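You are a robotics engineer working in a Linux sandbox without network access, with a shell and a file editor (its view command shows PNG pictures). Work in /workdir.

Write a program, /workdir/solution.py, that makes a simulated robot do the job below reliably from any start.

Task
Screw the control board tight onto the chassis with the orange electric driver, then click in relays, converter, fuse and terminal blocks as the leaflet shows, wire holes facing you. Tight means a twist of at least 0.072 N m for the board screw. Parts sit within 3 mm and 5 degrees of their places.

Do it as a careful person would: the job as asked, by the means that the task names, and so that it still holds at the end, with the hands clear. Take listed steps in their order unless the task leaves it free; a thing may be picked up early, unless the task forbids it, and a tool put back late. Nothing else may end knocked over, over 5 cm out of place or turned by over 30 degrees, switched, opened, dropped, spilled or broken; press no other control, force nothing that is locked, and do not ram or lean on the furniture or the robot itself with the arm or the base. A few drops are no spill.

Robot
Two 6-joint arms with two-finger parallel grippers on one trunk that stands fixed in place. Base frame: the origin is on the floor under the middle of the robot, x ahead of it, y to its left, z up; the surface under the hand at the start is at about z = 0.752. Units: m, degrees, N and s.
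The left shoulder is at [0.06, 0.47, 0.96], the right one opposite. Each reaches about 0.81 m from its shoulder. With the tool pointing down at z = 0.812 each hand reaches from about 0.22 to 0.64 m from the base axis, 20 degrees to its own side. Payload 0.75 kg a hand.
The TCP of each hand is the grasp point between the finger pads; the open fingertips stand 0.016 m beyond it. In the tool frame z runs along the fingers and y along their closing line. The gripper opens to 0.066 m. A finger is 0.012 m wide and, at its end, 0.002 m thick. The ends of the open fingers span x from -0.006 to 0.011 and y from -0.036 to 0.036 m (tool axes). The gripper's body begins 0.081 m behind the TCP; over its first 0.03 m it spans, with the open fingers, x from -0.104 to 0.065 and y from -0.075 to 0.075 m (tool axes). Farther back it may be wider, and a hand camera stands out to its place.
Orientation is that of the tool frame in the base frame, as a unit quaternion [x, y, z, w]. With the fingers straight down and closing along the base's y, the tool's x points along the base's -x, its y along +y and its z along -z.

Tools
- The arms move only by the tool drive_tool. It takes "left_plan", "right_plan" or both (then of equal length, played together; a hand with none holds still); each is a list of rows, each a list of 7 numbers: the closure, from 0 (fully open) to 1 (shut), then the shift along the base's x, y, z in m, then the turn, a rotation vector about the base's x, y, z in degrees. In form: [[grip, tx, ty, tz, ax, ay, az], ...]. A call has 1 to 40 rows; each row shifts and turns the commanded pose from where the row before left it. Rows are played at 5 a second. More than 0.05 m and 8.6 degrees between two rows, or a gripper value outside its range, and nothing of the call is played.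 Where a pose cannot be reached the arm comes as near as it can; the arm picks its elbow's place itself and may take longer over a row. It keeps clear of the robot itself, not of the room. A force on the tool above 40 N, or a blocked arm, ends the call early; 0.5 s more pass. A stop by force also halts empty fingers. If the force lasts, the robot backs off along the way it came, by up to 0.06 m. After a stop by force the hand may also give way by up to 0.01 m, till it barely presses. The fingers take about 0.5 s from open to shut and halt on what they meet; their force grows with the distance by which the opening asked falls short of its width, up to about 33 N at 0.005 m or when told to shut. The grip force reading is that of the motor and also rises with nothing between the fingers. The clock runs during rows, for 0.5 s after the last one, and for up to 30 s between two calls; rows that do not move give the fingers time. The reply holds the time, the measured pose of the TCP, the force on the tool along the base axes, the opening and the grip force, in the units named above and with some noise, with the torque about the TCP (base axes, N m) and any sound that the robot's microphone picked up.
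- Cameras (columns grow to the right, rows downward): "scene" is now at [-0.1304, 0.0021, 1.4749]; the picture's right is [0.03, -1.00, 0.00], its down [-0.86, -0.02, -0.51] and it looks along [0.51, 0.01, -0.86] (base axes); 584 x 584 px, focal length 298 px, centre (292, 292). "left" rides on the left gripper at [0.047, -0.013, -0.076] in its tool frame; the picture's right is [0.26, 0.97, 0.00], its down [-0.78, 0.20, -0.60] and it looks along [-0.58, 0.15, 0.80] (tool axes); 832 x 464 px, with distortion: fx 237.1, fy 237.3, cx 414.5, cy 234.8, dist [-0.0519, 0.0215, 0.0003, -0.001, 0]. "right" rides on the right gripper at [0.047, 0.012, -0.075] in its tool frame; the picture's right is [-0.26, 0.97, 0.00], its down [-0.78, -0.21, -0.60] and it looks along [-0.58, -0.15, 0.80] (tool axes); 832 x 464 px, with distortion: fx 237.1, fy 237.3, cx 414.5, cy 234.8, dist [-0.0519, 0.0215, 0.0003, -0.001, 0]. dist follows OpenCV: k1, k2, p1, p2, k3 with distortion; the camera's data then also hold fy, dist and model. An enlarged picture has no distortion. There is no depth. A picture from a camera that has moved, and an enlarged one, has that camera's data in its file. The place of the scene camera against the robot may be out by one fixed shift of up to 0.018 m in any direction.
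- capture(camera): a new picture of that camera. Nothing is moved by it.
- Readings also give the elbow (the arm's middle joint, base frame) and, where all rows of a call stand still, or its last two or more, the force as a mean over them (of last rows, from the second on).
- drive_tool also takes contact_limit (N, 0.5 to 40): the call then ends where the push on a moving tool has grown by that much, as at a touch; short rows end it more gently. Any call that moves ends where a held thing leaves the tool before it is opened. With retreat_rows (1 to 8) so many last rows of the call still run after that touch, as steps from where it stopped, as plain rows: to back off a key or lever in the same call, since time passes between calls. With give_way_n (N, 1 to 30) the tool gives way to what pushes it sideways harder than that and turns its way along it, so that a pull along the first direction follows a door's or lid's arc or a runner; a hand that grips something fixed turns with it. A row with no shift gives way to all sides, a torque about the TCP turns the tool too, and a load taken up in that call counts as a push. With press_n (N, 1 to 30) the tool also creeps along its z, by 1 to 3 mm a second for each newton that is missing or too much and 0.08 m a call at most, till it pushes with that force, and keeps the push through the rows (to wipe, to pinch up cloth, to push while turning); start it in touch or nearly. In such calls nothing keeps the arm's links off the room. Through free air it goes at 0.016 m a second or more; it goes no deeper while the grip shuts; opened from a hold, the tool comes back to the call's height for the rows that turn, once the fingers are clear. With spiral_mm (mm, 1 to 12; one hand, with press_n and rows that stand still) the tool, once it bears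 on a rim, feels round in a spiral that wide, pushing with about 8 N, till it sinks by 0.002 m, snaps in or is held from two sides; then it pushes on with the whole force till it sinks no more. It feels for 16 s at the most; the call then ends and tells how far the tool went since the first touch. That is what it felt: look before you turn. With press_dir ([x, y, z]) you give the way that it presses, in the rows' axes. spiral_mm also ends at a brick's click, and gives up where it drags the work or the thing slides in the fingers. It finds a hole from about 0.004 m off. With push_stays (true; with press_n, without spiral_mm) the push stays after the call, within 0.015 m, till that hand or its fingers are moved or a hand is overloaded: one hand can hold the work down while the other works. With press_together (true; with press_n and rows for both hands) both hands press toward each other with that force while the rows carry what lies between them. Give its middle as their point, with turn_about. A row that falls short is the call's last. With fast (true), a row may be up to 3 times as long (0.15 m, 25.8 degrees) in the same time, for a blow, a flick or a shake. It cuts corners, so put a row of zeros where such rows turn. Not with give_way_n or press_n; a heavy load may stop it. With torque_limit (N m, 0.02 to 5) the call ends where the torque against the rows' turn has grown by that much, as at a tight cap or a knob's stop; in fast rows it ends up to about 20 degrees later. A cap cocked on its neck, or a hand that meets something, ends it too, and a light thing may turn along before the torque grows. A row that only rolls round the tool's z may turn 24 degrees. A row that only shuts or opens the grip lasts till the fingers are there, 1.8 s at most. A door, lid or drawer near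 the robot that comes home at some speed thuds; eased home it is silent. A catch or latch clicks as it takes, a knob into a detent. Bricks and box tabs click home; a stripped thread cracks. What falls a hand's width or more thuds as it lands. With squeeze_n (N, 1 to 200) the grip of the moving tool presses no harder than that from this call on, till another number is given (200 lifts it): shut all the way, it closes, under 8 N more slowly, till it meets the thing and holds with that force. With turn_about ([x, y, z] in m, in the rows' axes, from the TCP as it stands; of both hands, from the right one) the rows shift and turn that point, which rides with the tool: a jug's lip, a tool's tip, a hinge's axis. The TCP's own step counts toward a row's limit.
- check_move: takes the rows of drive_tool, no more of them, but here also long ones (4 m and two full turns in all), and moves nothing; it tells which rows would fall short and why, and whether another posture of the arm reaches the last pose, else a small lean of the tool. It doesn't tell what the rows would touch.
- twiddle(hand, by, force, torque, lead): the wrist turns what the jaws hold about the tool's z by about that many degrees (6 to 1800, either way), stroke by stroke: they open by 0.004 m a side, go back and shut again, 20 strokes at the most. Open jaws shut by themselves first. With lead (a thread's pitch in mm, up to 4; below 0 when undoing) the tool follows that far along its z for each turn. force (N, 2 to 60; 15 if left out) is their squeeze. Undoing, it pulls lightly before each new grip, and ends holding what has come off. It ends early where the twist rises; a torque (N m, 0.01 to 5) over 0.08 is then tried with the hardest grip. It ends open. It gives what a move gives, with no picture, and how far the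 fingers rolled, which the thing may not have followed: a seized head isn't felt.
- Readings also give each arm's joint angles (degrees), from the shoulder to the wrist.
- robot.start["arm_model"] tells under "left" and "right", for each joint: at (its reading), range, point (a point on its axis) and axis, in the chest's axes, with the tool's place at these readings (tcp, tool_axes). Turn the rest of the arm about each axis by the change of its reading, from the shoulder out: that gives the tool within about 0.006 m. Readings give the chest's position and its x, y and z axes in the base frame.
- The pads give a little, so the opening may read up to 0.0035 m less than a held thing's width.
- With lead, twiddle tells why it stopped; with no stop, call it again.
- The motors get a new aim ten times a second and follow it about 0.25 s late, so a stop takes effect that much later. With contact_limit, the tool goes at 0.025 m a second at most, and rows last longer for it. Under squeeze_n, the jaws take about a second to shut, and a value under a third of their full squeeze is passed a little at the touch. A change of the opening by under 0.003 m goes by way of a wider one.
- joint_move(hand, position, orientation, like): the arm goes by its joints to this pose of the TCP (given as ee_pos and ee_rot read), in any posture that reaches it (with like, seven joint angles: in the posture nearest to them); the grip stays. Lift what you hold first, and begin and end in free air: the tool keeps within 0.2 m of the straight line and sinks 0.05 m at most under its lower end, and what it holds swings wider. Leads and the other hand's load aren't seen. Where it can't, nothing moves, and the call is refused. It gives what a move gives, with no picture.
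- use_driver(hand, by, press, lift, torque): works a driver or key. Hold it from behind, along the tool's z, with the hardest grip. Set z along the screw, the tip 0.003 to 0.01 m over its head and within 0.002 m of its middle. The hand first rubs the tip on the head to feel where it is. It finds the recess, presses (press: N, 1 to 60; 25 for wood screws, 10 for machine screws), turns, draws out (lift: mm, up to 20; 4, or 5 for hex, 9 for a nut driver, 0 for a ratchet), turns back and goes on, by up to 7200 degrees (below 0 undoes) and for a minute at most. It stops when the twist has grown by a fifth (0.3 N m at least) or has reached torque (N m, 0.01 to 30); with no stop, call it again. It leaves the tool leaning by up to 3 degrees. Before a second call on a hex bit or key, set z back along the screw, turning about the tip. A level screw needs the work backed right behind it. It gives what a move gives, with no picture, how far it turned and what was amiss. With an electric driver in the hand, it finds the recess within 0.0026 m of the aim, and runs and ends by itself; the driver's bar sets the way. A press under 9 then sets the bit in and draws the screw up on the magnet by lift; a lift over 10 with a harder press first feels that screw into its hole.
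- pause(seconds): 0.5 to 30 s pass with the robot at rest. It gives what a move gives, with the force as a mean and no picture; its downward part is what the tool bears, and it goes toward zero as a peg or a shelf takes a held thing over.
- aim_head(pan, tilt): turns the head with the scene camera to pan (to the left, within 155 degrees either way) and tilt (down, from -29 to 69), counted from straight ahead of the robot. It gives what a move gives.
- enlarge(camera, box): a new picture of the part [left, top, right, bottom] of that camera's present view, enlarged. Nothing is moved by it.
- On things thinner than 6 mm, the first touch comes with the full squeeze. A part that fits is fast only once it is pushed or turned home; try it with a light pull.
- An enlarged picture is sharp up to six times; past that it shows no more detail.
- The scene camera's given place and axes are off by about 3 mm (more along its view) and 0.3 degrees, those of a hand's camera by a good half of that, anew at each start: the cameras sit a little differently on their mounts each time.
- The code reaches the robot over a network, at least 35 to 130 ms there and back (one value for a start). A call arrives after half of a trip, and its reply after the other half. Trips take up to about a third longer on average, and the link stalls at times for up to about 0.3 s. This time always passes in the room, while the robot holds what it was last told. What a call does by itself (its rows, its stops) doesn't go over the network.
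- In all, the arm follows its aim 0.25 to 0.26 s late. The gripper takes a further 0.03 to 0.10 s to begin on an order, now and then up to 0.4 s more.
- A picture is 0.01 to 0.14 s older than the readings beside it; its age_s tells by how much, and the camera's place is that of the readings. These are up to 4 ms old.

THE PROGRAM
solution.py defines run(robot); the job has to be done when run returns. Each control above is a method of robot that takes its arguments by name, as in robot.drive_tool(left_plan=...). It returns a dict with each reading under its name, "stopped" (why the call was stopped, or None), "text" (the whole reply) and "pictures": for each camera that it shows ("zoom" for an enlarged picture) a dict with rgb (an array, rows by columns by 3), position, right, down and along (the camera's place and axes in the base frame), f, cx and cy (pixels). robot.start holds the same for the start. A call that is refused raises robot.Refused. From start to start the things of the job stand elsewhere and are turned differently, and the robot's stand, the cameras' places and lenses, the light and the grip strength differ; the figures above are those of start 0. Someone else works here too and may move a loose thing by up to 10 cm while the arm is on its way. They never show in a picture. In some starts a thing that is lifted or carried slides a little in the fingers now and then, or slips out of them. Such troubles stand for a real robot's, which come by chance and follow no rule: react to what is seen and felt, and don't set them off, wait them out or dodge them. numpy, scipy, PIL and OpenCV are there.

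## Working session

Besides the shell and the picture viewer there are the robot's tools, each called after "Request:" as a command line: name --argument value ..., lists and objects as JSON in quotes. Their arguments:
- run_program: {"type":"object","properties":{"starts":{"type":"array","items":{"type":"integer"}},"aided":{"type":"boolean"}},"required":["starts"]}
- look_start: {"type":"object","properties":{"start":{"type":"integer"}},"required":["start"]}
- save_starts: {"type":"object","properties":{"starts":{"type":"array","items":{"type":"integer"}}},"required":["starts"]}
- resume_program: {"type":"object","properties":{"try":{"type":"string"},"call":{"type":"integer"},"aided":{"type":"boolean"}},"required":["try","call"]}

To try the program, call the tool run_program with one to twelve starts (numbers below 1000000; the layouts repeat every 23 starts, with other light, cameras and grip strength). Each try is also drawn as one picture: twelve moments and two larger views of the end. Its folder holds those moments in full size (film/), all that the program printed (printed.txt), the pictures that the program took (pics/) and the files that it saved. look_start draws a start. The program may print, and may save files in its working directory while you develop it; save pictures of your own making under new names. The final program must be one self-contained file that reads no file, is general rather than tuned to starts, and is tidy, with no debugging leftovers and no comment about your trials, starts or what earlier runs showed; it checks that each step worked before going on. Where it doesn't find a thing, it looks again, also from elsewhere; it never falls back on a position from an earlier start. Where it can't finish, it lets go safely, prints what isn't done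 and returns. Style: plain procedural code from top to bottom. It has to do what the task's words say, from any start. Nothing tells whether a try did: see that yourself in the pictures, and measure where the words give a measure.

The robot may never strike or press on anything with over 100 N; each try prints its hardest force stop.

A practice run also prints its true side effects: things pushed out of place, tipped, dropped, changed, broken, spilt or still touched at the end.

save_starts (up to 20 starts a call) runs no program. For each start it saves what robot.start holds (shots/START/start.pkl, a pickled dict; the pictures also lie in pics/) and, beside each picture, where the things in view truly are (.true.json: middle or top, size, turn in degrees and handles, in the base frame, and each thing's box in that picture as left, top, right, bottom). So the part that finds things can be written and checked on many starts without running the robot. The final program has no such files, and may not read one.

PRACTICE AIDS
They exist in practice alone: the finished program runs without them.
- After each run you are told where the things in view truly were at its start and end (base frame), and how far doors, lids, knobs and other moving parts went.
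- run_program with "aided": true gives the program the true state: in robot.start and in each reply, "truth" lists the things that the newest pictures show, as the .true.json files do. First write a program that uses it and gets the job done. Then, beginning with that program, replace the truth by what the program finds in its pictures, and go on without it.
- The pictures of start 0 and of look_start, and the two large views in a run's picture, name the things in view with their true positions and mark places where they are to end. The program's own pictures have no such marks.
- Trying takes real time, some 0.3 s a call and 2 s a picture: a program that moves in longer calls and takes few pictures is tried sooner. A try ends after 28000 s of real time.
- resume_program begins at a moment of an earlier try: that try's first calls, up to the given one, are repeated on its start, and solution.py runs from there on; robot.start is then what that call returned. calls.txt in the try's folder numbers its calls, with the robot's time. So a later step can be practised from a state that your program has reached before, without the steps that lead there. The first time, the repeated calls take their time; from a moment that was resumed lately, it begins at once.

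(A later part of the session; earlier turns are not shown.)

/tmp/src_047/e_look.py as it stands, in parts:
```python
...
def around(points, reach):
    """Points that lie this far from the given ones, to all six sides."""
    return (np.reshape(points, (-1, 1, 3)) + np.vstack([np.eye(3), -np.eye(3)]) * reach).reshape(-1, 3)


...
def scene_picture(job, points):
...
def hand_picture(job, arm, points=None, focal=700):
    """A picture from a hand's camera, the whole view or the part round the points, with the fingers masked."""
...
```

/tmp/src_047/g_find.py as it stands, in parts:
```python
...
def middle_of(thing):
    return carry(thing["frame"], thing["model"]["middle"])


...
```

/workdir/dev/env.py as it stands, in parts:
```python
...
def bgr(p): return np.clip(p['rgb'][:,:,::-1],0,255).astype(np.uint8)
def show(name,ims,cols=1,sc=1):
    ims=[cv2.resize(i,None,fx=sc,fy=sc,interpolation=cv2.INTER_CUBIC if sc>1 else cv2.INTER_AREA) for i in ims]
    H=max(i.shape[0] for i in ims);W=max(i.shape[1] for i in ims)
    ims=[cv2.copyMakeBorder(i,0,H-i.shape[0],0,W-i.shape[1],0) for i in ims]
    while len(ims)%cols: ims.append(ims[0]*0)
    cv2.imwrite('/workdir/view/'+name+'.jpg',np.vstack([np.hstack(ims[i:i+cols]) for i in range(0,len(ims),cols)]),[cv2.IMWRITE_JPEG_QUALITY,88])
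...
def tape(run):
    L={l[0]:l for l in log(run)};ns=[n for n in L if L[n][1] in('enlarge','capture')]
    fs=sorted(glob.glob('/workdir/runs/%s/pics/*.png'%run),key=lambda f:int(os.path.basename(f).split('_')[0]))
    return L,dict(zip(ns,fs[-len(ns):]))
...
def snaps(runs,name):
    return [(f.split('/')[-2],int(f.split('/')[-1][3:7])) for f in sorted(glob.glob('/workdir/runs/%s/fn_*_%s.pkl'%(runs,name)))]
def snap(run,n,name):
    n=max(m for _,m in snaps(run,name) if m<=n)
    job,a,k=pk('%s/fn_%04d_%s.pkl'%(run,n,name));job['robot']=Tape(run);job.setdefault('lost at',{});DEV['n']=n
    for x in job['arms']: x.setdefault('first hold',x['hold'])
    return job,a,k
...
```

```bash
cd /workdir && cat src/h_plan.py src/d_models.py
```

```text
# ------------------------------------------------------------------ choosing grips

PAD = mm(3.4, 0, 11)        # where the pads bear on a thing, in the tool frame
OUT_OF_REACH = 100.0


def grip_frame(point, spin, pitch):
    return pose(point, turn(Z, spin) @ turn(Y, 180 - pitch)) @ pose(-PAD)


def lowest_point(model, frame):
    return min(corners(box)[:, 2].min() for box in placed(model["solids"], frame))


def from_above(hand):
    """Whether the fingers point down well enough, and close about level."""
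    return hand[2, 2] < -0.48 and abs(hand[2, 1]) < 0.2


def ground_under(job, thing):
    """The height of what a thing lies on."""
    point = middle_of(thing)
    return max([MAT] + [centre[2, 3] + half[2] for centre, half in solids_of(standing(job, [thing]))
                        if centre[2, 3] + half[2] < point[2] + 3 * MM
                        and np.all(np.abs(carry(inverse(centre), point))[:2] < half[:2])])


def grips_for(kind, frame, ground=MAT):
    """The ways to hold a thing that lies at frame: the tool frame in the thing's frame, and the width held."""
    spins, pitches = range(0, 360, 90), np.arange(-180, 180, 7.5)
    if kind == "driver":
        grips = [(grip_frame(mm(0, 0, height), spin, pitch), 0.042)
                 for height in (135, 165, 195) for spin in spins for pitch in (45, 55, 65, 75, 85, 95)]
        return [grip for grip in grips if lean_of(frame) < 20 or from_above(frame @ grip[0])]
    if kind == "board":
        point, widths, pitches = mm(-2, 0, 19), (34.4, 27), np.arange(-57, 58, 3)
    elif kind == "screw":
        point, widths, spins = mm(0, 0, 17.3), (9, 9), range(0, 360, 30)
    else:
        _, size, socket = PARTS[kind]
        point, widths = mm(0, 0, min(max(socket + 9, size[2] - 12), size[2] - 3.5)), (size[1], size[0])
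    tips, grips = finger_outline(0, [0]).reshape(-1, 3), []
    for spin in spins:
        for pitch in pitches:
            grip = grip_frame(point if abs(pitch) < 70 or kind == "screw" else MODELS[kind]["middle"], spin, pitch)
            if from_above(frame @ grip):
                rise = max(ground + 1.2 * MM - carry(frame @ grip, tips)[:, 2].min(), 0)
                grips.append((shifted(grip, frame[2, :3] * rise), widths[spin % 180 == 90] * MM))
    return grips


def skew_grips(thing):
    """Grips near the top of a small thing from any side, for one that is hard to reach: the fingers turn it as they
    close, or hold it askew."""
    frame, screw = thing["frame"], thing["kind"] == "screw"
    points = corners(solids_of([thing])[0])
    top = carry(frame, mm(0, 0, 20.6)) if screw else np.r_[points.mean(0)[:2], points[:, 2].max() - 4 * MM]
    level = frame[:2, np.abs(frame[2, :3]).argmin()]
    grips = []
    for spin in np.arange(0, 360, 10) + np.degrees(np.arctan2(level[1], level[0])):
        width = 9 * MM if screw else np.ptp(points @ turn(Z, spin)[:, 1])
        grips += [(inverse(frame) @ grip_frame(top, spin, pitch), width) for pitch in (0, 15, *range(27, 61, 3))]
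    return [] if screw and lean_of(frame) > 25 else grips


def skew_of(kind, grip):
    """By how many degrees a grip misses being square to a part's faces."""
    return np.degrees(np.arccos(min(np.abs(grip[:3, 1]).max(), 1))) if kind in PARTS else 0


def opening_for(width, wide=True):
    """How far the fingers open to take a thing of that width, or to leave it in a narrow place."""
    return min(width + (0.024 if width > 0.041 else 0.012 if wide else 0.005), 0.066)


def backed_off(kind, hand, share=1.0):
    """Where the hand waits before it grips, and after it has let go."""
    return shifted(hand, share * (-0.07 * hand[:3, 2] if kind == "driver" else 0.055 * unit(Z - hand[:3, 2])))


def strain(q):
    """How poorly an arm works in a posture: stretched out, folded up, the wrist straight or wound up."""
    beyond = np.maximum([(q[1] - 64) / 4, (60 - q[2]) / 22, (q[2] - 140) / 15, (30 - abs(q[4])) / 10], 0)
    return beyond @ beyond + (q[3] / 110) ** 4 + (q[5] / 160) ** 4


def crowding(hand):
    """How much a hand at this frame crowds the robot's own body, which the arm won't do."""
    axis = hand[:3, 3] - np.outer(np.linspace(0, HAND, 9), hand[:3, 2])
    return max((0.06 - norm(np.maximum(axis[:, ::2] - [DECK_FRONT, DECK_TOP], 0)).min()) / 0.006, 0) ** 2


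def room_for(job, thing, extra=()):
    """What effort() needs to know, and its memory."""
    return {"kind": thing["kind"], "obstacles": packed(solids_of(standing(job, [thing])) + list(extra)), "known": {}}


def effort(room, arm, hand, opening):
    """How hard it is for the arm to work with its hand at this frame."""
    key = arm["name"], opening, (hand.round(4) + 0.0).tobytes()
    if key not in room["known"]:
        room["known"][key] = OUT_OF_REACH
        postures = [joints_for(arm, hand, spare=1)]
        for frame in (backed_off(room["kind"], hand), shifted(hand, Z * (0.08 if room["kind"] == "driver" else 0.04))):
            postures.append(None if postures[-1] is None else joints_for(arm, frame, postures[0], 0.3))
        if postures[-1] is not None and np.ptp(postures, axis=0).max() < 50:
            shape = hand_shape(arm, opening)
            free = min(clearance(arm, q, shape, room["obstacles"]) - spare for q, spare in zip(postures, mm(0, 6)))
            if free > 0.5 * MM:
                narrow = max(1.5 - free / (4 * MM), 0) ** 2 + crowding(hand)
                heavy = max(3 - strength_left(arm, postures[0], WEIGHTS.get(room["kind"], 0)) / 0.03, 0) ** 2
                farther = joints_for(arm, shifted(hand, 4 * MM * unit(hand[:3, 3] - arm["shoulder"])), postures[0], 1)
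                room["known"][key] = strain(postures[0]) + narrow + heavy + 2 * (farther is None) + 1 + hand[2, 2]
    return room["known"][key]


def best_seat(room, arm, grip, width, seats):
    """The effort of the easiest of these frames for a thing held by this grip, and that frame."""
    efforts = [effort(room, arm, seat @ grip, opening_for(width, False)) for seat in seats]
    return min(efforts), seats[np.argmin(efforts)]


def ways_to_take(job, thing, extra=()):
    """Each arm and grip that can take the thing as it lies, the easiest first."""
    kind, frame, small, ways = thing["kind"], thing["frame"], thing["model"]["small"], []
    room = room_for(job, thing, [*extra, *([] if small else solids_of([thing]))])
    square, skew = grips_for(kind, frame, ground_under(job, thing)), skew_grips(thing) if small else []
    for grips, wide, drawback in ((square, True, 0), (skew, True, 2), (square, False, 2), (skew, False, 3.5)):
        for grip, width in [] if any(way["cost"] < drawback + 1 for way in ways) else grips:
            for arm in job["arms"]:
                cost = effort(room, arm, frame @ grip, opening_for(width, wide))
                if cost < OUT_OF_REACH:
                    failures = sum(norm(twist_between(frame @ grip, tried)[3:]) < 0.45 for tried in thing["tried"])
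                    ways.append({"cost": cost + drawback + skew_of(kind, grip) / 15 + failures, "thing": thing,
                                 "arm": arm, "grip": grip, "width": width, "wide": wide, "stop": None})
    return sorted(ways, key=lambda way: way["cost"])


def cheapest(ways, onward, limit=OUT_OF_REACH):
    """The way for which its own cost and onward(way) are least together, or None; ways are sorted by cost."""
    best = None
    for way in ways:
        if way["cost"] >= limit:
            break
        cost = way["cost"] + onward(way)
        if cost < limit:
            best, limit = dict(way, cost=cost), cost
    return best


def free_spots(job):
    """A few bare places on the mat that both hands reach as well as may be."""
    grid = bench_grid(4 * MM, MAT)
    free = cv2.distanceTransform(job["bare"] * job["bench"], cv2.DIST_L2, 5) * 4 * MM
    for thing in standing(job):
        if thing["kind"] in HANDLED and thing["model"]["small"]:
            free = np.minimum(free, norm((grid - middle_of(thing))[..., :2]) - thing["model"]["radius"])
    far = np.max([norm((grid - arm["shoulder"])[..., :2]) for arm in job["arms"]], 0)
    far += 3 * np.maximum(DECK_FRONT + 0.14 - grid[..., 0], 0)
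    drawback, spots = np.where(free > 0.03, far - 3 * np.minimum(free, 0.05), np.inf), []
    while len(spots) < 7 and drawback.min() < np.inf:
        spots.append(grid.reshape(-1, 3)[drawback.argmin()])
        drawback[norm(grid - spots[-1]) < 0.07] = np.inf
    return spots


def stops_for(job, thing):
    """Frames on the bare mat at which a small thing can be put down for a while: one list for each side that it can
    lie on, upright first."""
    if thing["kind"] == "screw":
        sides = [np.eye(3)] + [thing["frame"][:3, :3]] * int(lean_of(thing["frame"]) > 45)
    else:
        sides = [np.eye(3), *(turn(axis, 90) for axis in (X, -X, Y, -Y)), turn(X, 180)]
    stops, spots = [], free_spots(job)
    for side in sides:
        lying = pose(rotation=side) @ pose(-thing["model"]["middle"])
        lying = shifted(lying, -Z * lowest_point(thing["model"], lying))
        stops.append([upright(spot, yaw) @ lying for spot in spots for yaw in range(0, 360, 30)])
    return stops


def plan_with_stop(job, room, ways, seats):
    """The best way to put a thing down so that a new grip, or the other hand, takes it nearer to its seat."""
    thing, best = ways[0]["thing"], None
    for stops in filter(None, stops_for(job, thing)):
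        finishes = [{"cost": best_seat(room, arm, grip, width, seats)[0], "arm": arm, "grip": grip, "width": width}
                    for grip, width in grips_for(thing["kind"], stops[0]) for arm in job["arms"]]
        finishes.sort(key=lambda way: way["cost"])
        able = [way for way in ways if from_above(stops[0] @ way["grip"])]
        for stop in stops if able else ():
            def there(way):
                return effort(room, way["arm"], shifted(stop, Z * 0.003) @ way["grip"], opening_for(way["width"]))

            finish = cheapest(finishes, there, best["cost"] if best else 20)
            change = norm(twist_between(thing["frame"], stop))
            onward = finish["cost"] if finish else 26 + lean_of(stop) / 15 - 2 * change
            way = cheapest(able, there, (best["cost"] if best else OUT_OF_REACH) - onward)
            best = dict(way, cost=way["cost"] + onward, stop=stop) if way else best
        if best and best["cost"] < 20:
            break
    return best


def plan_fetch(job, choices, seats):
    """The best of the ways, which come as one list for each thing, to get a thing to one of the seats; it may have
    to be put down on the way; None if there is none. A skew grip is planned no further than the taking."""
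    plans, choices = [], sorted(filter(None, choices), key=lambda ways: ways[0]["cost"])
    for ways in choices:
        room = room_for(job, ways[0]["thing"])
        square = [way for way in ways if skew_of(room["kind"], way["grip"]) < 6]
        plans.append(cheapest(square, lambda way: best_seat(room, way["arm"], way["grip"], way["width"], seats)[0]))
        plans += [dict(way, cost=way["cost"] + 6) for way in ways[:1]
                  if skew_of(room["kind"], way["grip"]) >= 6 and not way["arm"]["load"]]
    if choices and not any(plan and plan["cost"] < 7 for plan in plans):
        ways = [way for way in choices[0] if skew_of(room["kind"], way["grip"]) < 6 or way["arm"]["load"]]
        plans.append(plan_with_stop(job, room_for(job, choices[0][0]["thing"]), ways, seats) if ways else None)
    best = min(filter(None, plans), key=lambda plan: plan["cost"] + 3 * (plan["stop"] is not None), default=None)
    if best: note("plan", best["thing"]["kind"], middle_of(best["thing"]), best["arm"]["name"], "cost", best["cost"], "pitch", 180 - lean_of(best["thing"]["frame"] @ best["grip"]), "width", best["width"], "skew", skew_of(best["thing"]["kind"], best["grip"]), "stop", None if best["stop"] is None else (best["stop"][:3, 3], lean_of(best["stop"])))  # DEV
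    return best


# ------------------------------------------------------------------ what the things look like (sizes in mm)

# Colour under even light, and how much its brightness counts beside its hue.
COLOURS = {"mat": ((95, 130, 168), 0.2), "board": ((28, 130, 58), 0.15), "white": ((230, 228, 226), 0.7),
           "black": ((24, 24, 25), 0.5), "teal": ((72, 117, 108), 0.3), "steel": ((118, 125, 142), 0.3),
           "yellow": ((210, 170, 32), 0.1), "green": ((62, 125, 52), 0.2), "grey": ((112, 114, 120), 0.3),
           "orange": ((190, 85, 26), 0.1), "blue": ((32, 68, 150), 0.2), "red": ((160, 28, 32), 0.1),
           "tray": ((48, 47, 50), 0.4), "pale": ((190, 190, 190), 0.25), "paper": ((212, 209, 205), 0.2),
           "metal": ((150, 150, 152), POLISHED)}
MAT = 0.74
DECK_FRONT, DECK_TOP = 0.195, 0.828     # the plate that carries the arms

# Colour, size and socket height of the parts as they sit on the board: x away from the robot, y to its left.
PARTS = {"blue relay": ("blue", (28, 21, 35), 10), "yellow relay": ("yellow", (28, 21, 35), 10),
         "converter": ("pale", (25, 40, 18), 8), "fuse": ("red", (12, 28, 26), 11),
         "green terminal block": ("green", (14, 40, 22), 9), "grey terminal block": ("grey", (14, 26, 22), 9),
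         "orange terminal block": ("orange", (14, 20, 22), 9)}
# The print on the parts' tops: its letters, their width, and whether they are lighter (1) or darker (-1) than the part.
PRINTS = {"blue relay": ("12V", 13.2, 1), "yellow relay": ("24V", 13.2, -1), "converter": ("DC", 11.2, -1),
          "fuse": ("5 A", 12.5, 1)}
# The leaflet's plan, in its order.
SOCKETS = [("blue relay", 48.3, 56.3), ("yellow relay", 48.3, 19), ("yellow relay", 48.3, -19),
           ("blue relay", 48.3, -56.3), ("converter", -1.8, 58.1), ("fuse", -1.8, -55.3),
           ("green terminal block", -57, 48), ("grey terminal block", -57, -6), ("orange terminal block", -57, -52.2)]
SOCKET_FLOOR = 2.7
SCREW_HOLES = [(63, 100), (-63, 100), (63, -100), (-63, -100)]
PINS = [(18, -100), (18, 100)]
WEIGHTS = {"board": 2.0, "driver": 2.5}
HANDLED = ("board", "driver", "screw", *PARTS)


def mm(*numbers):
    return np.array(numbers, float) * MM


def new_model(edges, solids, colour, middle, size, rests):
    """middle and size tell where the colour is; rests are the ways that it can lie: (turn, height of the middle
    over the ground, the span in degrees of its different turns round the vertical)."""
    edges = np.vstack(edges)
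    return {"edges": edges, "solids": solids, "colour": colour, "middle": mm(*middle), "size": size * MM,
            "small": size < 50, "radius": norm(edges[:, AT] - mm(*middle)).max(), "rests": rests}


def board_model():
    edges, solids = [rectangle_edges(0 * Z, mm(150, 220), "board", 40)], [solid(mm(0, 0, -1.6), mm(150, 220, 1.6))]
    for x, y in SCREW_HOLES + PINS:
        edges += [circle_edges(mm(x, y, 0.1), 5.1 * MM, "white", 32),
                  circle_edges(mm(x, y, 0.1), 3 * MM, "white", 24, -1)]
    for kind, x, y in SOCKETS:
        colour, size, height = PARTS[kind]
        size = mm(size[0] + 4.6, size[1] + 4.6, height)
        edges.append(box_edges(mm(x, y, 0), size, colour if "terminal" in kind else "black", (8, 8, 2)))
        solids.append(solid(mm(x, y, 0), size))
    edges.append(rectangle_edges(mm(-2, 0, 28), mm(9.3, 34.4), "yellow", 6))
    solids += [solid(mm(-2, 0, 0), mm(13, 34.4, 28)), solid(mm(-2, 0, 0), mm(27, 24, 22))]
    return new_model(edges, solids, "board", (0, 0, 0), 185, [(np.eye(3), 21.6, 360)])


def chassis_model():
    """It is the first thing to be found, when the camera's own height is still in doubt."""
    edges = [box_edges(mm(0, 0, -12), mm(228, 307, 12), "black", (30, 30, 0)),
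             rectangle_edges(0 * Z, mm(220.6, 300.4), "teal", 30),
             box_edges(0 * Z, mm(170, 250, 11.8), "steel", (30, 30, 0))]
    solids = [solid(mm(0, 0, -12), mm(228, 307, 12))]
    for a in (1, -1):
        solids += [solid(mm(a * 83.8, 0, 0), mm(2.4, 250, 11.8)), solid(mm(0, a * 123.8, 0), mm(170, 2.4, 11.8))]
        for b in (1, -1):
            for foot, size in ((mm(a * 91.9, b * 90, 0), mm(11.3, 23.4, 6.6)),
                               (mm(a * 60, b * 131.8, 0), mm(23.4, 11.3, 6.6))):
                edges.append(box_edges(foot, size, "white", (4, 4, 0)))
                solids.append(solid(foot, size))
            solids.append(solid(mm(a * 102, b * 142, 0), mm(8, 8, 2)))
    edges += [circle_edges(mm(x, y, 18.5), 2.16 * MM, "black", 12) for x, y in SCREW_HOLES]
    solids += [solid(mm(x, y, 0), mm(9, 9, 18.3)) for x, y in SCREW_HOLES]
    solids += [solid(mm(x, y, 0), mm(6, 6, 27)) for x, y in PINS]
    return new_model(edges, solids, "steel", (0, 0, 0), 220, [(np.eye(3), height, 180) for height in (12, -3, 27)])


def box_model(colour, size, topples=False):
    x, y, z = size
    rests = [(np.eye(3), z / 2, 180)] + topples * [(turn(Y, 90), x / 2, 180), (turn(X, 90), y / 2, 180)]
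    return new_model([box_edges(0 * Z, mm(*size), colour, 10 if topples else 24, topples)], [solid(0 * Z, mm(*size))],
                     colour, (0, 0, z / 2), norm(size) * 0.7, rests)


def holder_model():
    """The driver stands in the hole at +y, a hand screwdriver in the other one."""
    model = box_model("black", (70, 190, 70))
    model["solids"].append(solid(mm(0, -43, 0), mm(36, 36, 198)))
    return model


def tray_model(x, y):
    solids = [solid(0 * Z, mm(x, y, 4))]
    for side in (-1, 1):
        solids += [solid(mm(side * (x - 5) / 2, 0, 0), mm(5, y, 8)), solid(mm(0, side * (y - 5) / 2, 0), mm(x, 5, 8))]
    rim = box_edges(mm(0, 0, 4.3), mm(x, y, 4.7), "black", (16, 30, 0))
    return new_model([rim], solids, "tray", (0, 0, 4), (x + y) / 2, [(np.eye(3), 4, 180)])


def rest_model():
    """A plate with two rails, on which the board waits."""
    solids = [solid(0 * Z, mm(121, 161, 3))] + [solid(mm(0, y, 0), mm(118, 12, 20)) for y in (-66, 66)]
    return new_model([box_edges(0 * Z, mm(121, 161, 3), "black", (24, 24, 0))], solids, "black", (0, 0, 3), 140,
                     [(np.eye(3), 3, 180)])


def leaflet_model():
    """A sheet that faces the robot, more or less, and leans back from its lower edge."""
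    up = turn(Y, 30) @ Z
    edges = [rectangle_edges(up * 0.1485 + Z * 0.006, mm(297, 420), "white", 40, axes=(up, Y, np.cross(up, Y)))]
    solids = [(pose(up * 0.1485 + mm(6, 0, 2), turn(Y, 30)), mm(6, 212, 152)), solid(mm(150, 0, 0), mm(80, 424, 190))]
    return new_model(edges, solids, "paper", (69, 0, 126), 380, [(np.eye(3), 126, 96)])


def screw_model():
    """The tip is the origin."""
    profile = [(0, 0), (2.1, 0), (2.45, 0.5), (2.45, 16), (4.5, 16), (4.5, 18.5), (3.2, 20), (0, 20)]
    solids = [solid(0 * Z, mm(3.4, 3.4, 16)), solid(mm(0, 0, 16), mm(6.4, 6.4, 3))]
    edges = turned_edges(profile, "metal", 30, sides=32)
    edges[norm(edges[:, :2]) < 3 * MM, LIGHT] = THREADED
    return new_model([edges], solids, "metal", (0, 0, 12), 15, [(np.eye(3), 12, 1), (turn(Y, 82), 4, 360)])


def driver_model():
    """The tip of the bit is the origin."""
    handle = [(0, 112), (0.1, 112), (3, 112.8), (5.2, 115), (6, 118), (6, 214), (5.2, 217), (3, 219.2), (0.1, 220),
              (0, 220)]
    bit = [(0, 0), (0.6, 0), (3, 6), (3, 22), (3.5, 22), (3.5, 84)]
    solids = [solid(0 * Z, mm(1, 1, 86)), solid(mm(0, 0, 86), mm(24, 24, 26)),
              solid(mm(-5, 0, 98.0), mm(51.1, 7.7, 8.3)), solid(mm(0, 0, 114), mm(38, 38, 104))]
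    edges = [turned_edges(handle, "orange", 36, 15 * MM), turned_edges(bit, "metal", 60),
             box_edges(mm(-22.0, 0, 98.0), mm(17.1, 7.7, 8.3), "red", 4),
             *(rectangle_edges(way * 21.1 * MM + Z * 0.158, mm(27, 64.5), "black", 10, axes=(X, Z, way))
               for way in (Y, -Y))]
    return new_model(edges, solids, "orange", (0, 0, 166), 75,
                     [(np.eye(3), 172, 360)] + [(turn(axis, 90), 21, 360) for axis in (X, -X, Y, -Y)])


def finger_outline(opening, back):
    """The four long edges of both fingers, at these distances from the tips: [finger, edge, distance, xyz]."""
    tips = np.array([[-1.4, -0.1, 15.7], [8.2, -0.1, 15.7], [-1.4, 2.8, 15.7], [8.2, 2.8, 15.7]]) * MM
    slopes = np.array([[-0.348, 0.095, -1], [0.28, 0.095, -1], [-0.3, 0.403, -1], [0.213, 0.403, -1]])
    finger = tips[:, None] + slopes[:, None] * np.asarray(back)[:, None] + Y * opening / 2
    return np.array([finger, finger * [1, -1, 1]])


def finger_model(opening):
    edges = []
    for finger in finger_outline(opening, mm(0, 32)):
        edges += [line_edge(*finger[0], X, -Z, -Z, "black", 16), line_edge(*finger[3], -X, -Z, -Z, "black", 16),
                  line_edge(finger[0, 0] + X * MM, finger[1, 0] - X * MM, -Z, -Z, -Z, "black", 6)]
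    return {"edges": np.vstack(edges)}


# In the order in which they are looked for.
MODELS = {"chassis": chassis_model(), "holder": holder_model(), "driver": driver_model(), "leaflet": leaflet_model(),
          "board": board_model(), "board rest": rest_model(),
          "terminal tray": tray_model(80.5, 230), "relay tray": tray_model(126, 260),
          "screw plate": box_model("grey", (40, 130, 12)),
          **{kind: box_model(*PARTS[kind][:2], True) for kind in PARTS}, "screw": screw_model()}
```

```bash
cd /workdir && cat > /tmp/v1.py <<'E'
import sys; sys.path.insert(0,'/workdir/dev')
exec(open('/workdir/dev/env.py').read())
ims=[]
for run,n,name in (('051_start268',770,'grey terminal'),('051_start269',730,'green terminal'),('051_start272',664,'fuse'),('051_start275',725,'green terminal'),('051_start277',600,'blue relay')):
    ns=[m for _,m in snaps(run,'survey')]
    print(run,ns)
    L,P=tape(run)
    fs=sorted(glob.glob('/workdir/runs/%s/survey_*.jpg'%run))
    print([f[-8:-4] for f in fs])
    for m in range(n,n+30):
        T=[t for t in (L[m][3].get('truth') or []) if name in t['name']]
        if T: print(m,[(t['name'],t['centre'],{k:v for k,v in t.items() if k not in('name','centre','box')}) for t in T]);break
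E
python3 /tmp/v1.py
```

```text
051_start268 [6, 492, 626, 637, 759, 770, 831, 842, 903, 914, 975, 986, 1043, 1054]
['0015', '0503', '0637', '0646', '0770', '0779', '0842', '0851', '0914', '0923', '0986', '0995', '1054', '1063']
770 [('grey terminal block', [0.427, -0.006, 0.786], {'size': [0.026, 0.014, 0.022], 'yaw': -90.0, 'tilt': 58, 'foot_top_z': [0.774, 0.798]})]
051_start269 [6, 97, 432, 484, 719, 731, 742, 753, 764]
['0017', '0108', '0445', '0496', '0731', '0742', '0753', '0764', '0775']
730 [('green terminal block', [0.422, 0.048, 0.787], {'size': [0.04, 0.014, 0.022], 'yaw': -90.0, 'tilt': 0, 'foot_top_z': [0.776, 0.798]})]
051_start272 [6, 389, 414, 653]
['0017', '0402', '0426', '0665']
664 [('red fuse carrier', [0.445, 0.089, 0.783], {'size': [0.028, 0.012, 0.026], 'yaw': -111.0, 'tilt': 108, 'foot_top_z': [0.771, 0.794]})]
051_start275 [6, 627, 714, 729, 745, 808, 824, 836, 902]
['0017', '0640', '0726', '0741', '0757', '0821', '0836', '0847', '0915']
725 [('green terminal block', [0.42, 0.038, 0.792], {'size': [0.04, 0.014, 0.022], 'yaw': -91.0, 'tilt': 0, 'foot_top_z': [0.781, 0.803]})]
051_start277 [6, 448, 574, 599, 611, 648, 661, 723, 736, 773, 786, 823, 836]
['0017', '0461', '0586', '0611', '0622', '0661', '0672', '0736', '0747', '0786', '0797', '0836', '0847']
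600 [('blue relay', [0.578, 0.056, 0.792], {'size': [0.021, 0.028, 0.035], 'yaw': -90.0, 'tilt': 0, 'foot_top_z': [0.774, 0.81]}), ('blue relay', [0.461, 0.192, 0.757], {'size': [0.021, 0.028, 0.035], 'yaw': -164.0, 'tilt': 91, 'foot_top_z': [0.74, 0.774]})]
```

```bash
cd /workdir && sed -n 877,935p runs/051_start272/out.txt | grep -v stock | cut -c1-200; echo; sed -n 943,972p runs/051_start275/out.txt | grep -v stock | cut -c1-200; echo;  sed -n 795,885p runs/051_start277/out.txt | grep -v -E "stock|  try" | cut -c1-200
```

```text
While DROP fuse 0.54 [0.42 0.1  0.85] 651
While trying to click in the fuse at (-1.8, -55.3): the fuse has left the left hand
[653] saved trouble t=865 cpu=75
[665] socket fuse 17 0.548 0.579 [-1.2   1.01 -5.6  -0.05 -1.    0.67]
[665]   try fuse [0.47 0.09 0.75] 29 0.537 1.33
[665] found fuse [447.16  90.19 784.88] -18.7 0.0196 29 0.537 1.33
[665] marks fuse 2 1 0.764 1.38
[665] print fuse 0.19 0.185
[665] plan fuse [0.45 0.09 0.78] left cost 0.135 pitch 15 width 0.028 skew 0 stop None
[667] sight left 532 0.756 True [0.41 1.16 0.37 0.08 0.31 0.1 ] [0.14 1.26 0.28]
[669] close fuse 30 51 0.974 [-5.85 -0.49 -0.07  0.1  -0.03 -2.34]
[669]   other 1.37 [ 3.36 -2.56 -7.   32.84 83.8  -4.19]
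[669] marks fuse 2 -1 0.38 0.0376
[669] print fuse 0.213 0.117
[669] plan fuse [0.45 0.09 0.78] left cost 3.07 pitch 22.5 width 0.028 skew 0 stop (array([0.32, 0.01, 0.75]), np.float64(90.0))
[671] sight left 479 0.726 True [-0.16  0.01  0.23 -0.06  0.01 -0.02] [-0.21  0.01  0.19]
[673] close fuse 24 47 1.3 [-0.95 -0.58  0.45 -0.08 -0.    3.19]
[673]   other 1.3 [ -5.13   2.03   7.   -32.45 -84.     4.65]
[674] glide miss [ 1.08  0.02  3.    0.08 -0.06 -0.07] [-2.1  2.1  2.4]
[675] near 35 0.321 0.278 [-0.85  0.34  0.77 -0.44  0.08  1.04]
[676] glide miss [ 2.22  0.27  3.6  -0.23 -0.11  0.12] [-1.8  2.9  1.6]
[677] settle miss [ 0.44  2.8  -0.42  0.01 -0.14  0.46] [ 0.8 -0.1  0.9]
[678] settle miss [-4.49 -0.32 -3.46  0.34  0.62 -0.25] [-0.8  0.2  0.3]
[679] settle miss [ 0.42  0.06  0.86 -0.09 -0.    0.24] [ 0.3 -0.7 -2.4]
[680] push 0.3 [-1.82  2.02 -1.21  0.1   0.23  0.16] [-1.1  1.   2.4]
[681] opening 27.3 28 [-4.32  4.13  0.47 -0.24 -0.14 -0.13]
[682] glide miss [-0.43 -1.06  2.17 -0.5   0.29  0.15] [ 0.2 -0.3 -1.7]
[684] glide miss [1.35 1.28 0.17 0.07 0.15 0.32] [-1.   2.1  0.4]
[685] sight again 116 113
[685] sight left 116 0.62 True [-0.04 -1.08 -0.28 -0.14 -0.21  0.12] [-0.19 -0.72 -0.14]
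[687] pin 36 0.655 [-0.07  0.27  0.02 -0.04 -0.    0.04]
[687] pin 20 0.606 [-0.66 -0.17 -0.2  -0.03 -0.02 -0.05]
[687] load 20 1 [-3.78  0.34 -3.5   0.4  26.43 -0.88] tip [-6.07  0.26 -6.83]
While trying to click in the fuse at (-1.8, -55.3): the fuse doesn't sit well in the hand
[687] saved trouble t=898 cpu=82
[688] glide miss [-0.82 -1.43  1.69 -0.35  0.2  -0.29] [ 1.3 -1.2 -1.8]
[690] pin 25 0.556 [ 0.03  0.17  0.07 -0.01 -0.01  0.04]
[690] pin 77 0.72 [-0.45  0.21  0.02 -0.08  0.05  0.03]
[690] load 19 0.905 [-0.08  0.13 -0.26  0.15 -0.13 -0.52] tip [-0.05  0.14 -0.25]
[692] glide miss [-0.03 -0.93  1.07 -0.28  0.33  0.  ] [-1.8  3.3  1.1]
[693] sight again 66 69
[693] sight left 69 0.566 True [-3.66 -0.97  2.4  -1.16 -0.65 -0.68] [-0.41 -0.65  0.52]
[695] pin 170 0.714 [-0.03  0.45  0.35 -0.06 -0.04 -0.07]
[695] pin 7 0.412 [ 0.    0.7   0.26  0.02  0.01 -0.03]
[695] load 21 0.84 [ 0.34 -0.03 -0.13  0.06 -0.25 -0.07] tip [ 0.38 -0.02 -0.12]
[696] push 0.8 [ 1.25 -5.33  8.9  -0.97 -0.07 -0.16] [-2.6  5.6  7.9]
While trying to click in the fuse at (-1.8, -55.3): the fuse doesn't come down to the bench there
[696] saved trouble t=909 cpu=83
[697] glide miss [-2.33  1.44 -2.2   0.31  0.69 -0.32] [ 2.1 -5.  -2.7]

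While DROP green terminal block 0.83 [0.42 0.04 0.87] 712
   # 713 drive_tool {'heard': 'thud'}
While trying to click in the green terminal block at (-57, 48): the green terminal block has left the right hand
[714] saved trouble t=945 cpu=82
[726] socket green terminal block 24 0.686 0.922 [-0.22  1.74  0.15  0.11 -0.57  1.26]
[726]   try green terminal block [0.5  0.03 0.75] 11 0.393 0.468
[726]   try green terminal block [0.47 0.04 0.75] 36 0.878 1.14
[726]   try green terminal block [ 0.51 -0.02  0.75] 34 0.576 0.667
[726]   try green terminal block [0.47 0.1  0.75] 12 0.24 0.478
[726]   try green terminal block [ 0.48 -0.08  0.75] 19 0.333 0.443
[726]   try green terminal block [0.42 0.08 0.75] 10 0.278 0.329
[726]   try green terminal block [ 0.42 -0.05  0.75] 12 0.308 0.406
[726]   try green terminal block [ 0.56 -0.04  0.75] 23 0.639 0.722
[726]   try green terminal block [0.56 0.01 0.75] 29 0.558 0.571
[726]   try green terminal block [0.56 0.05 0.75] 26 0.65 0.667
[726] found green terminal block [428.95  42.11 782.79] -0.673 0.042 36 0.878 1.14
[726] marks green terminal block 2 1 0.778 1.01
[729] close green terminal block 24 53 0.514 [-6.   -0.62  0.37  0.    0.01 -1.24]
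[729]   other 0.682 [-15.28  -9.03   0.     0.04   0.09  -1.61]
While trying to click in the green terminal block at (-57, 48): the green terminal block isn't where it was seen
[729] saved trouble t=958 cpu=85

[586] socket blue relay 9 0.22 0.311 [-0.03 -0.04 -0.77 -0.1  -0.26 -0.12]
[588] sight left 305 0.847 True [ 0.02  0.15 -0.63 -0.05 -0.04  0.07] [ 0.13  0.34 -0.48]
[589] socket blue relay 0 0 0.12 [0. 0. 0. 0. 0. 0.]
[589] found blue relay [462.15 183.75 754.  ] 105 90 33 0.733 1.63
[591] sight left 319 0.839 True [ 0.62  0.01 -0.07 -0.03  0.29 -0.  ] [ 0.19 -0.07 -0.24]
[593] close blue relay 36 79 1.12 [-1.27 -0.47  0.19  0.07 -0.01 -0.25]
[593]   other 1.17 [  2.79  -0.69  -0.     0.02  -0.04 -15.52]
[593]   other 1.2 [  2.47  -0.61  -0.     0.02  -0.04 -13.48]
[596] close blue relay 25 86 0.939 [ 3.35  0.6   0.28 -0.09 -0.09 -0.08]
[596]   other 0.957 [  3.97   0.45  -0.19   0.02  -0.12 179.84]
[596]   other 0.964 [  6.78  -0.25  -0.19  -0.02  -0.01 -11.92]
[596] marks blue relay 2 1 0.439 0.159
[596] print blue relay 0.0451 0.104
[599] close blue relay 29 89 0.738 [-1.06  2.3   0.27  0.05  0.05  4.81]
[599]   other 0.777 [ 1.69  4.69 -0.47 -0.03  0.04 12.3 ]
[599]   other 0.78 [ 0.81  3.96 -0.47 -0.02  0.03  9.73]
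While trying to click in the blue relay at (48.3, -56.3): the blue relay isn't where it was seen
[599] saved trouble t=786 cpu=70
[611] socket blue relay 9 0.225 0.316 [-0.63 -0.02 -3.28  0.02 -1.05 -0.3 ]
[622] socket blue relay 9 0.22 0.311 [-0.05 -0.02 -0.77 -0.09 -0.26 -0.09]
[624] sight left 308 0.851 True [-0.17 -0.04 -0.22 -0.15 -0.08 -0.04] [-0.13 -0.07  0.19]
[625] socket blue relay 0 0 0.12 [0. 0. 0. 0. 0. 0.]
[625] found blue relay [462.22 183.7  754.  ] 105 90 32 0.711 1.61
[627] sight left 304 0.822 True [ 0.68 -0.01  0.01  0.02  0.21  0.02] [ 0.29 -0.04 -0.14]
[629] close blue relay 34 80 1.1 [-1.37 -0.42  0.08  0.03 -0.03 -0.23]
[629]   other 1.15 [  2.55  -0.61  -0.     0.03  -0.04 -15.22]
[629]   other 1.15 [  2.54  -0.64  -0.     0.03  -0.05 -14.74]
[632] close blue relay 28 87 0.951 [ 4.03  0.03  0.47 -0.03 -0.05 -1.14]
[632]   other 0.966 [  8.56   0.19  -0.08   0.    -0.03 179.36]
[632]   other 0.971 [  8.05  -1.    -0.08   0.02  -0.01 -15.66]
[632] marks blue relay 2 1 0.432 0.183
[632] print blue relay 0.0557 0.105
[635] close blue relay 27 88 0.876 [-1.69  3.15  0.31  0.01 -0.02  5.06]
[635]   other 0.829 [ 0.2   4.55 -0.55  0.01  0.    3.54]
[635]   other 0.907 [-1.1   3.84 -0.55  0.02  0.01  3.72]
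[635] marks blue relay 2 1 0.46 0.71
[635] print blue relay 0.469 0.301
[635] plan blue relay [0.46 0.19 0.75] left cost 1.77 pitch 0.0468 width 0.021 skew 0 stop (array([0.37, 0.09, 0.75]), np.float64(90.0))
[637] sight left 289 0.812 True [ 0.07  0.8   1.16 -0.07  0.66 -0.03] [-0.09  0.29  0.05]
[639] close blue relay 33 59 1.08 [-4.43 -3.68 -0.94  0.05  0.01 -2.62]
[639]   other 1.36 [ -0.46  -4.52  -4.36  27.02 -85.81  -1.67]
[639]   other 1.35 [ -0.48  -4.5   -4.36  27.1  -85.79  -1.59]
[642] close blue relay 17 90 0.748 [ 2.4   6.14  0.98  0.07 -0.01 -0.73]
[642]   other 0.89 [  3.01   6.31   3.5  -32.9   83.87   7.82]
[642]   other 0.903 [  0.7    4.46   3.5  -24.83  86.5   -0.6 ]
[642] marks blue relay 2 1 0.4 0.826
[642] print blue relay 0.232 0.247
[645] close blue relay 19 87 0.902 [ 0.42 -4.04  0.27  0.09  0.04 -3.94]
[645]   other 0.981 [  1.51  -4.8    0.     0.08   0.03 -20.16]
[645]   other 0.941 [  2.    -5.26  -0.     0.08   0.02 -21.19]
[645] marks blue relay 2 -1 0.524 0.176
[645] print blue relay 0.0717 0.132
[648] close blue relay 24 90 0.702 [ 0.92  3.62  1.01 -0.05 -0.14 -0.09]
[648]   other 0.739 [ 2.64  5.48 -0.27 -0.03 -0.02 -5.29]
[648]   other 0.789 [ 2.55  4.77 -0.27 -0.03 -0.02 -6.1 ]
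While trying to click in the blue relay at (48.3, -56.3): the blue relay isn't where it was seen
[648] saved trouble t=832 cpu=81
```

```bash
cd /workdir && sed -n 95,266p src/c_vis.py; grep -n "def pinned" -A22 src/e_look.py
```

```text
def solid(foot, size):
    """A box as its centre frame and half sizes; foot is the middle of its bottom."""
    return pose(np.asarray(foot, float) + Z * size[2] / 2), np.asarray(size, float) / 2


def placed(solids, frame):
    return [(frame @ centre, half) for centre, half in solids]


def project(picture, points):
    local = (np.asarray(points) - picture["frame"][:3, 3]) @ picture["frame"][:3, :3]
    return local[..., :2] / np.maximum(local[..., 2:], 1e-3) * picture["f"] + picture["centre"]


def rays(picture, pixels):
    flat = (np.asarray(pixels, float) - picture["centre"]) / picture["f"]
    return unit(np.concatenate([flat, np.ones_like(flat[..., :1])], -1) @ picture["frame"][:3, :3].T)


def on_level(picture, pixels, height):
    """Where the pixels' rays meet a level plane."""
    eye, way = picture["frame"][:3, 3], rays(picture, pixels)
    return eye + way * ((height - eye[2]) / np.minimum(way[..., 2:], -1e-3))


def sample(image, pixels):
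    flat = np.asarray(pixels, np.float32).reshape(-1, 2)
    padded = np.resize(flat, (-(-len(flat) // 1024), 1024, 2))
    values = cv2.remap(image, padded, None, cv2.INTER_LINEAR, borderMode=cv2.BORDER_CONSTANT)
    return values.reshape((-1,) + image.shape[2:])[:len(flat)].reshape(np.shape(pixels)[:-1] + image.shape[2:])


def packed(solids):
    return np.reshape([centre for centre, _ in solids], (-1, 4, 4)), np.reshape([half for _, half in solids], (-1, 3))


def hidden(eye, points, solids):
    """Which points have one of the solids between them and the eye."""
    if not len(points):
        return np.zeros(0, bool)
    centres, halves = packed(solids)
    middle = points.mean(0)
    near = norm(np.cross(centres[:, :3, 3] - middle, unit(eye - middle))) < norm(halves) + norm(points - middle).max()
    centres, halves = centres[near], halves[near, None]
    start = (points - centres[:, None, :3, 3]) @ centres[:, :3, :3]
    way = (eye - points) @ centres[:, :3, :3] + 1e-12
    a, b = (-halves - start) / way, (halves - start) / way
    enter = np.maximum(np.minimum(a, b).max(-1), 0)
    return ((np.minimum(np.maximum(a, b).min(-1), 1) - enter) * norm(way) > 0.3 * MM).any(0)


def visible_edges(picture, model, frame, blockers=()):
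    """The model's samples that the picture shows, their outward normals in it, and which are creases."""
    edges, eye = model["edges"], picture["frame"][:3, 3]
    view = unit(carry(inverse(frame), eye) - edges[:, AT])
    a, b = (view * edges[:, FACE_A]).sum(1), (view * edges[:, FACE_B]).sum(1)
    flat = (edges[:, FACE_A] == edges[:, FACE_B]).all(1)
    crease = ~flat & (np.minimum(a, b) > 0.2) & (edges[:, CREASE] > 0)
    points = carry(frame, edges[:, AT])
    pixels = project(picture, points)
    along = (project(picture, carry(frame, edges[:, AT] + 1e-4 * edges[:, ALONG])) - pixels) / 1e-4
    apart = np.arange(len(edges)) * 0.618 % 1 < norm(along) * edges[:, SPAN] / 3.5
    facing = np.where(flat, a > 0.15, crease | (a * b < 0))
    keep = np.flatnonzero(facing & apart & (sample(picture["free"], pixels) > 250))
    keep = keep[~hidden(eye, points[keep], placed(model.get("solids", []), frame) + list(blockers))]
    edges, pixels, along = edges[keep], pixels[keep], unit(along[keep])
    inward = project(picture, carry(frame, edges[:, AT] + 1e-4 * edges[:, INWARD])) - pixels
    normals = along[:, ::-1] * [1, -1]
    return keep, normals * -np.sign((normals * inward).sum(1))[:, None], crease[keep]


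def edge_strength(edges, inner, outer, backdrop):
    """How much nearer to an edge's own colour its inner side is than its outer side. Bare metal has no colour of its
    own: there it counts how much more the inner side stands out from the backdrop, and on a thread that it is grey."""
    light = edges[..., LIGHT]
    scale = np.stack([light, 1 + 0 * light, 1 + 0 * light], -1)
    coloured = norm((outer - edges[..., TONE]) * scale) - norm((inner - edges[..., TONE]) * scale)
    grey = np.where(light == THREADED, 0.58 - 2 * norm(inner[..., 1:]), np.inf)
    return np.where(light > 0, coloured, np.minimum(norm(inner - backdrop) - norm(outer - backdrop), grey))


def match_edges(picture, model, frame, reach, blockers=()):
    """For each visible sample, the nearest fitting edge within reach (pixels) along its normal."""
    keep, normals, crease = visible_edges(picture, model, frame, blockers)
    if not len(keep):
        return keep, np.zeros((0, 2)), normals, np.zeros(0)
    edges = model["edges"][keep]
    pixels = project(picture, carry(frame, edges[:, AT]))
    steps = np.arange(-reach - 4, reach + 4.1)
    line = pixels[:, None] + steps[:, None] * normals[:, None]
    sideways = normals[:, None, ::-1] * [1.2, -1.2]
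    profile = sample(picture["rgb"], np.stack([line - sideways, line, line + sideways])).mean(0)
    tones = tone(profile)
    inner, outer = tones[:, 2:-6], tones[:, 6:-2]
    shade = np.abs(inner - outer)[..., 0] * np.exp(-(norm((outer - inner)[..., 1:]) / 0.3) ** 2)
    strength = np.where(crease[:, None], shade, edge_strength(edges[:, None], inner, outer, tones[:, -1:]))
    slope = norm(profile[:, 2:] - profile[:, :-2])
    peak = (slope[:, 3:-3] >= slope[:, 2:-4]) & (slope[:, 3:-3] >= slope[:, 4:-2])
    score = np.tanh(strength / 0.35) * peak * np.exp(-0.5 * (steps[4:-4] / reach) ** 2)
    best, row = score.argmax(1), np.arange(len(keep))
    window = slope[row[:, None], best[:, None] + np.arange(1, 6)]
    window = np.clip(np.minimum(window, window[:, 2:3]) - 0.4 * window[:, 2:3], 1e-9, None)
    offset = steps[4:-4][best] + window @ np.arange(-2, 3) / window.sum(1)
    weight = np.clip((score[row, best] - 0.12) / 0.25, 0, 1)
    return keep, pixels + offset[:, None] * normals, normals, weight


def fit(pictures, model, frame, sigma, reaches=(10, 6, 4, 3), blockers=(), centre=None, prior=None):
    """Refine a thing's frame in one or more pictures; sigma tells how far it may lie from the prior."""
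    prior = frame if prior is None else prior
    centre = prior[:3, 3] if centre is None else centre
    information = np.diag(sigma ** -2.0)
    for reach in reaches:
        matches = [match_edges(picture, model, frame, reach, blockers) for picture in pictures]
        weight = np.concatenate([match[3] for match in matches])
        for cut in (reach, reach / 2, reach / 4):
            rows, misses = [], []
            for picture, (keep, found, normals, _) in zip(pictures, matches):
                points = carry(frame, model["edges"][keep, AT])
                local = carry(inverse(picture["frame"]), points)
                pull = np.c_[normals, -(normals * local[:, :2]).sum(1) / local[:, 2]] * picture["f"] / local[:, 2:]
                pull = pull @ picture["frame"][:3, :3].T
                rows.append(np.c_[pull, np.cross(points - centre, pull)])
                misses.append(((found - project(picture, points)) * normals).sum(1))
            rows, miss = np.vstack(rows), np.concatenate(misses)
            trust = weight / (1 + (miss / cut) ** 2) ** 2 / max(1, cut) ** 2
            total = rows.T @ (rows * trust[:, None]) + information
            pull = rows.T @ (trust * miss) - information @ twist_between(prior, frame, centre)
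            frame = nudged(frame, np.linalg.solve(total, pull), centre)
    hits = int(((np.abs(miss) < 1.3) & (weight > 0.3)).sum())
    share = hits / max(len(miss), 1)
    return {"frame": frame, "hits": hits, "shown": len(miss), "share": share, "score": hits * share,
            "covariance": np.linalg.inv(total)}


def rank_frames(picture, model, frames, blur, blockers=()):
    """A coarse score for each of many frames that all show the thing much as the first does."""
    keep, normals, crease = visible_edges(picture, model, frames[0], blockers)
    some = np.flatnonzero(~crease)[::max(1, len(keep) // 250)]
    if not len(some):
        return np.zeros(len(frames))
    edges, normals, frames = model["edges"][keep[some]], normals[some], np.asarray(frames)
    if ("soft", blur) not in picture:
        picture["soft", blur] = cv2.GaussianBlur(tone(picture["rgb"]), (0, 0), blur * 0.6)
    pixels = project(picture, edges[:, AT] @ frames[:, :3, :3].transpose(0, 2, 1) + frames[:, None, :3, 3])
    sides = [sample(picture["soft", blur], pixels + side * blur * normals) for side in (-1, 1, 2.5)]
    free = sample(picture["free"], pixels) > 250
    return (np.tanh(edge_strength(edges, *sides) / 0.35) * free).mean(1)


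def search(pictures, model, frame, sigma, blockers=(), centre=None, tries=3):
    """Like fit, for a thing that may lie many pixels from where it is expected."""
    centre = frame[:3, 3] if centre is None else centre
    twists = np.vstack([np.zeros(6), np.random.default_rng(0).normal(size=(3000, 6)) * sigma * 1.2])
    frames = np.tile(np.eye(4), (len(twists), 1, 1))
    frames[:, :3, :3] = Rotation.from_rotvec(twists[:, 3:]).as_matrix()
    frames[:, :3, 3] = centre + twists[:, :3]
    frames = frames @ shifted(frame, -centre)
    scores, widest = np.zeros(len(frames)), 2
    for picture in pictures:
        shown = model["edges"][visible_edges(picture, model, frame, blockers)[0][::5], AT]
        if len(shown):
            pixels = np.array([project(picture, carry(other, shown)) for other in frames[:20]])
            blur = int(np.clip(np.median(norm(pixels - pixels[0])) / 3.5, 2, 9))
            scores += rank_frames(picture, model, frames, blur, blockers)
            widest = max(widest, blur)
    reaches = (2 * widest + 2, widest + 4, widest + 2, 4, 3)
    fits = [fit(pictures, model, frames[i], sigma, reaches, blockers, centre, frame)
            for i in {0, *np.argsort(-scores)[:tries]}]
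    return max(fits, key=lambda found: found["score"])
182:def pinned(job, pictures, point):
183-    """The pictures with their frames corrected by the known things that they show round a point; those in which that
184-    fails count only if no other shows the point. The chassis has some play in its fixture, so over the seated board it
185-    is left out."""
186-    board, good, poor = things_of(job, "board")[0], [], []
187-    over_board = board["seat"] and norm(point[:2] - board["frame"][:2, 3]) < 0.15
188-    world = landmarks(job, but=things_of(job, "chassis") if over_board else ())
189-    for picture in pictures:
190-        found = fit([picture], world, np.eye(4), spread(0.7, 0.15), (8, 5, 3, 3), (), point)
191-        if found["share"] < 0.6:
192-            other = search([picture], world, np.eye(4), spread(2, 0.4), (), point)
193-            found = other if other["hits"] > 1.2 * found["hits"] else found
194-        note("pin", found["hits"], found["share"], twist_between(np.eye(4), found["frame"], point) / spread(1, 1))  # DEV
195-        if found["hits"] > 25 and found["share"] > 0.45:
196-            good.append(dict(picture, frame=inverse(found["frame"]) @ picture["frame"]))
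197-        else:
198-            (good if found["shown"] < 120 else poor).append(picture)
199-    shown = any(np.mean(sample(picture["free"], project(picture, around(point, 0.008)))) > 128 for picture in good)
200-    return good if shown else good + poor
201-
202-
203-def learn_mount(arm, pictures):
204-    """Find where the camera truly sits on the hand from the fingers in its pictures."""
```

```bash
cd /workdir && cat > /tmp/v2.py <<'E'
import sys; sys.path.insert(0,'/workdir/dev')
exec(open('/workdir/dev/env.py').read())
ims=[]
for run,n in (('051_start272',667),('051_start275',727),('051_start277',591),('051_start277',597),('051_start269',733)):
    job,a,k=snap(run,n,'look_closely')
    arm,thing=a
    model,spot=thing['model'],middle_of(thing)
    room = around(spot, model["radius"] + 0.015)
    pictures = [hand_picture(job, arm, room), scene_picture(job, room)]
    for p in pictures: ims.append(cv2.resize(bgr(p),(360,int(360*p['rgb'].shape[0]/p['rgb'].shape[1]))))
show('a',ims[0::2]+ims[1::2],5)
E
python3 /tmp/v2.py
```

```text
(no output)
```

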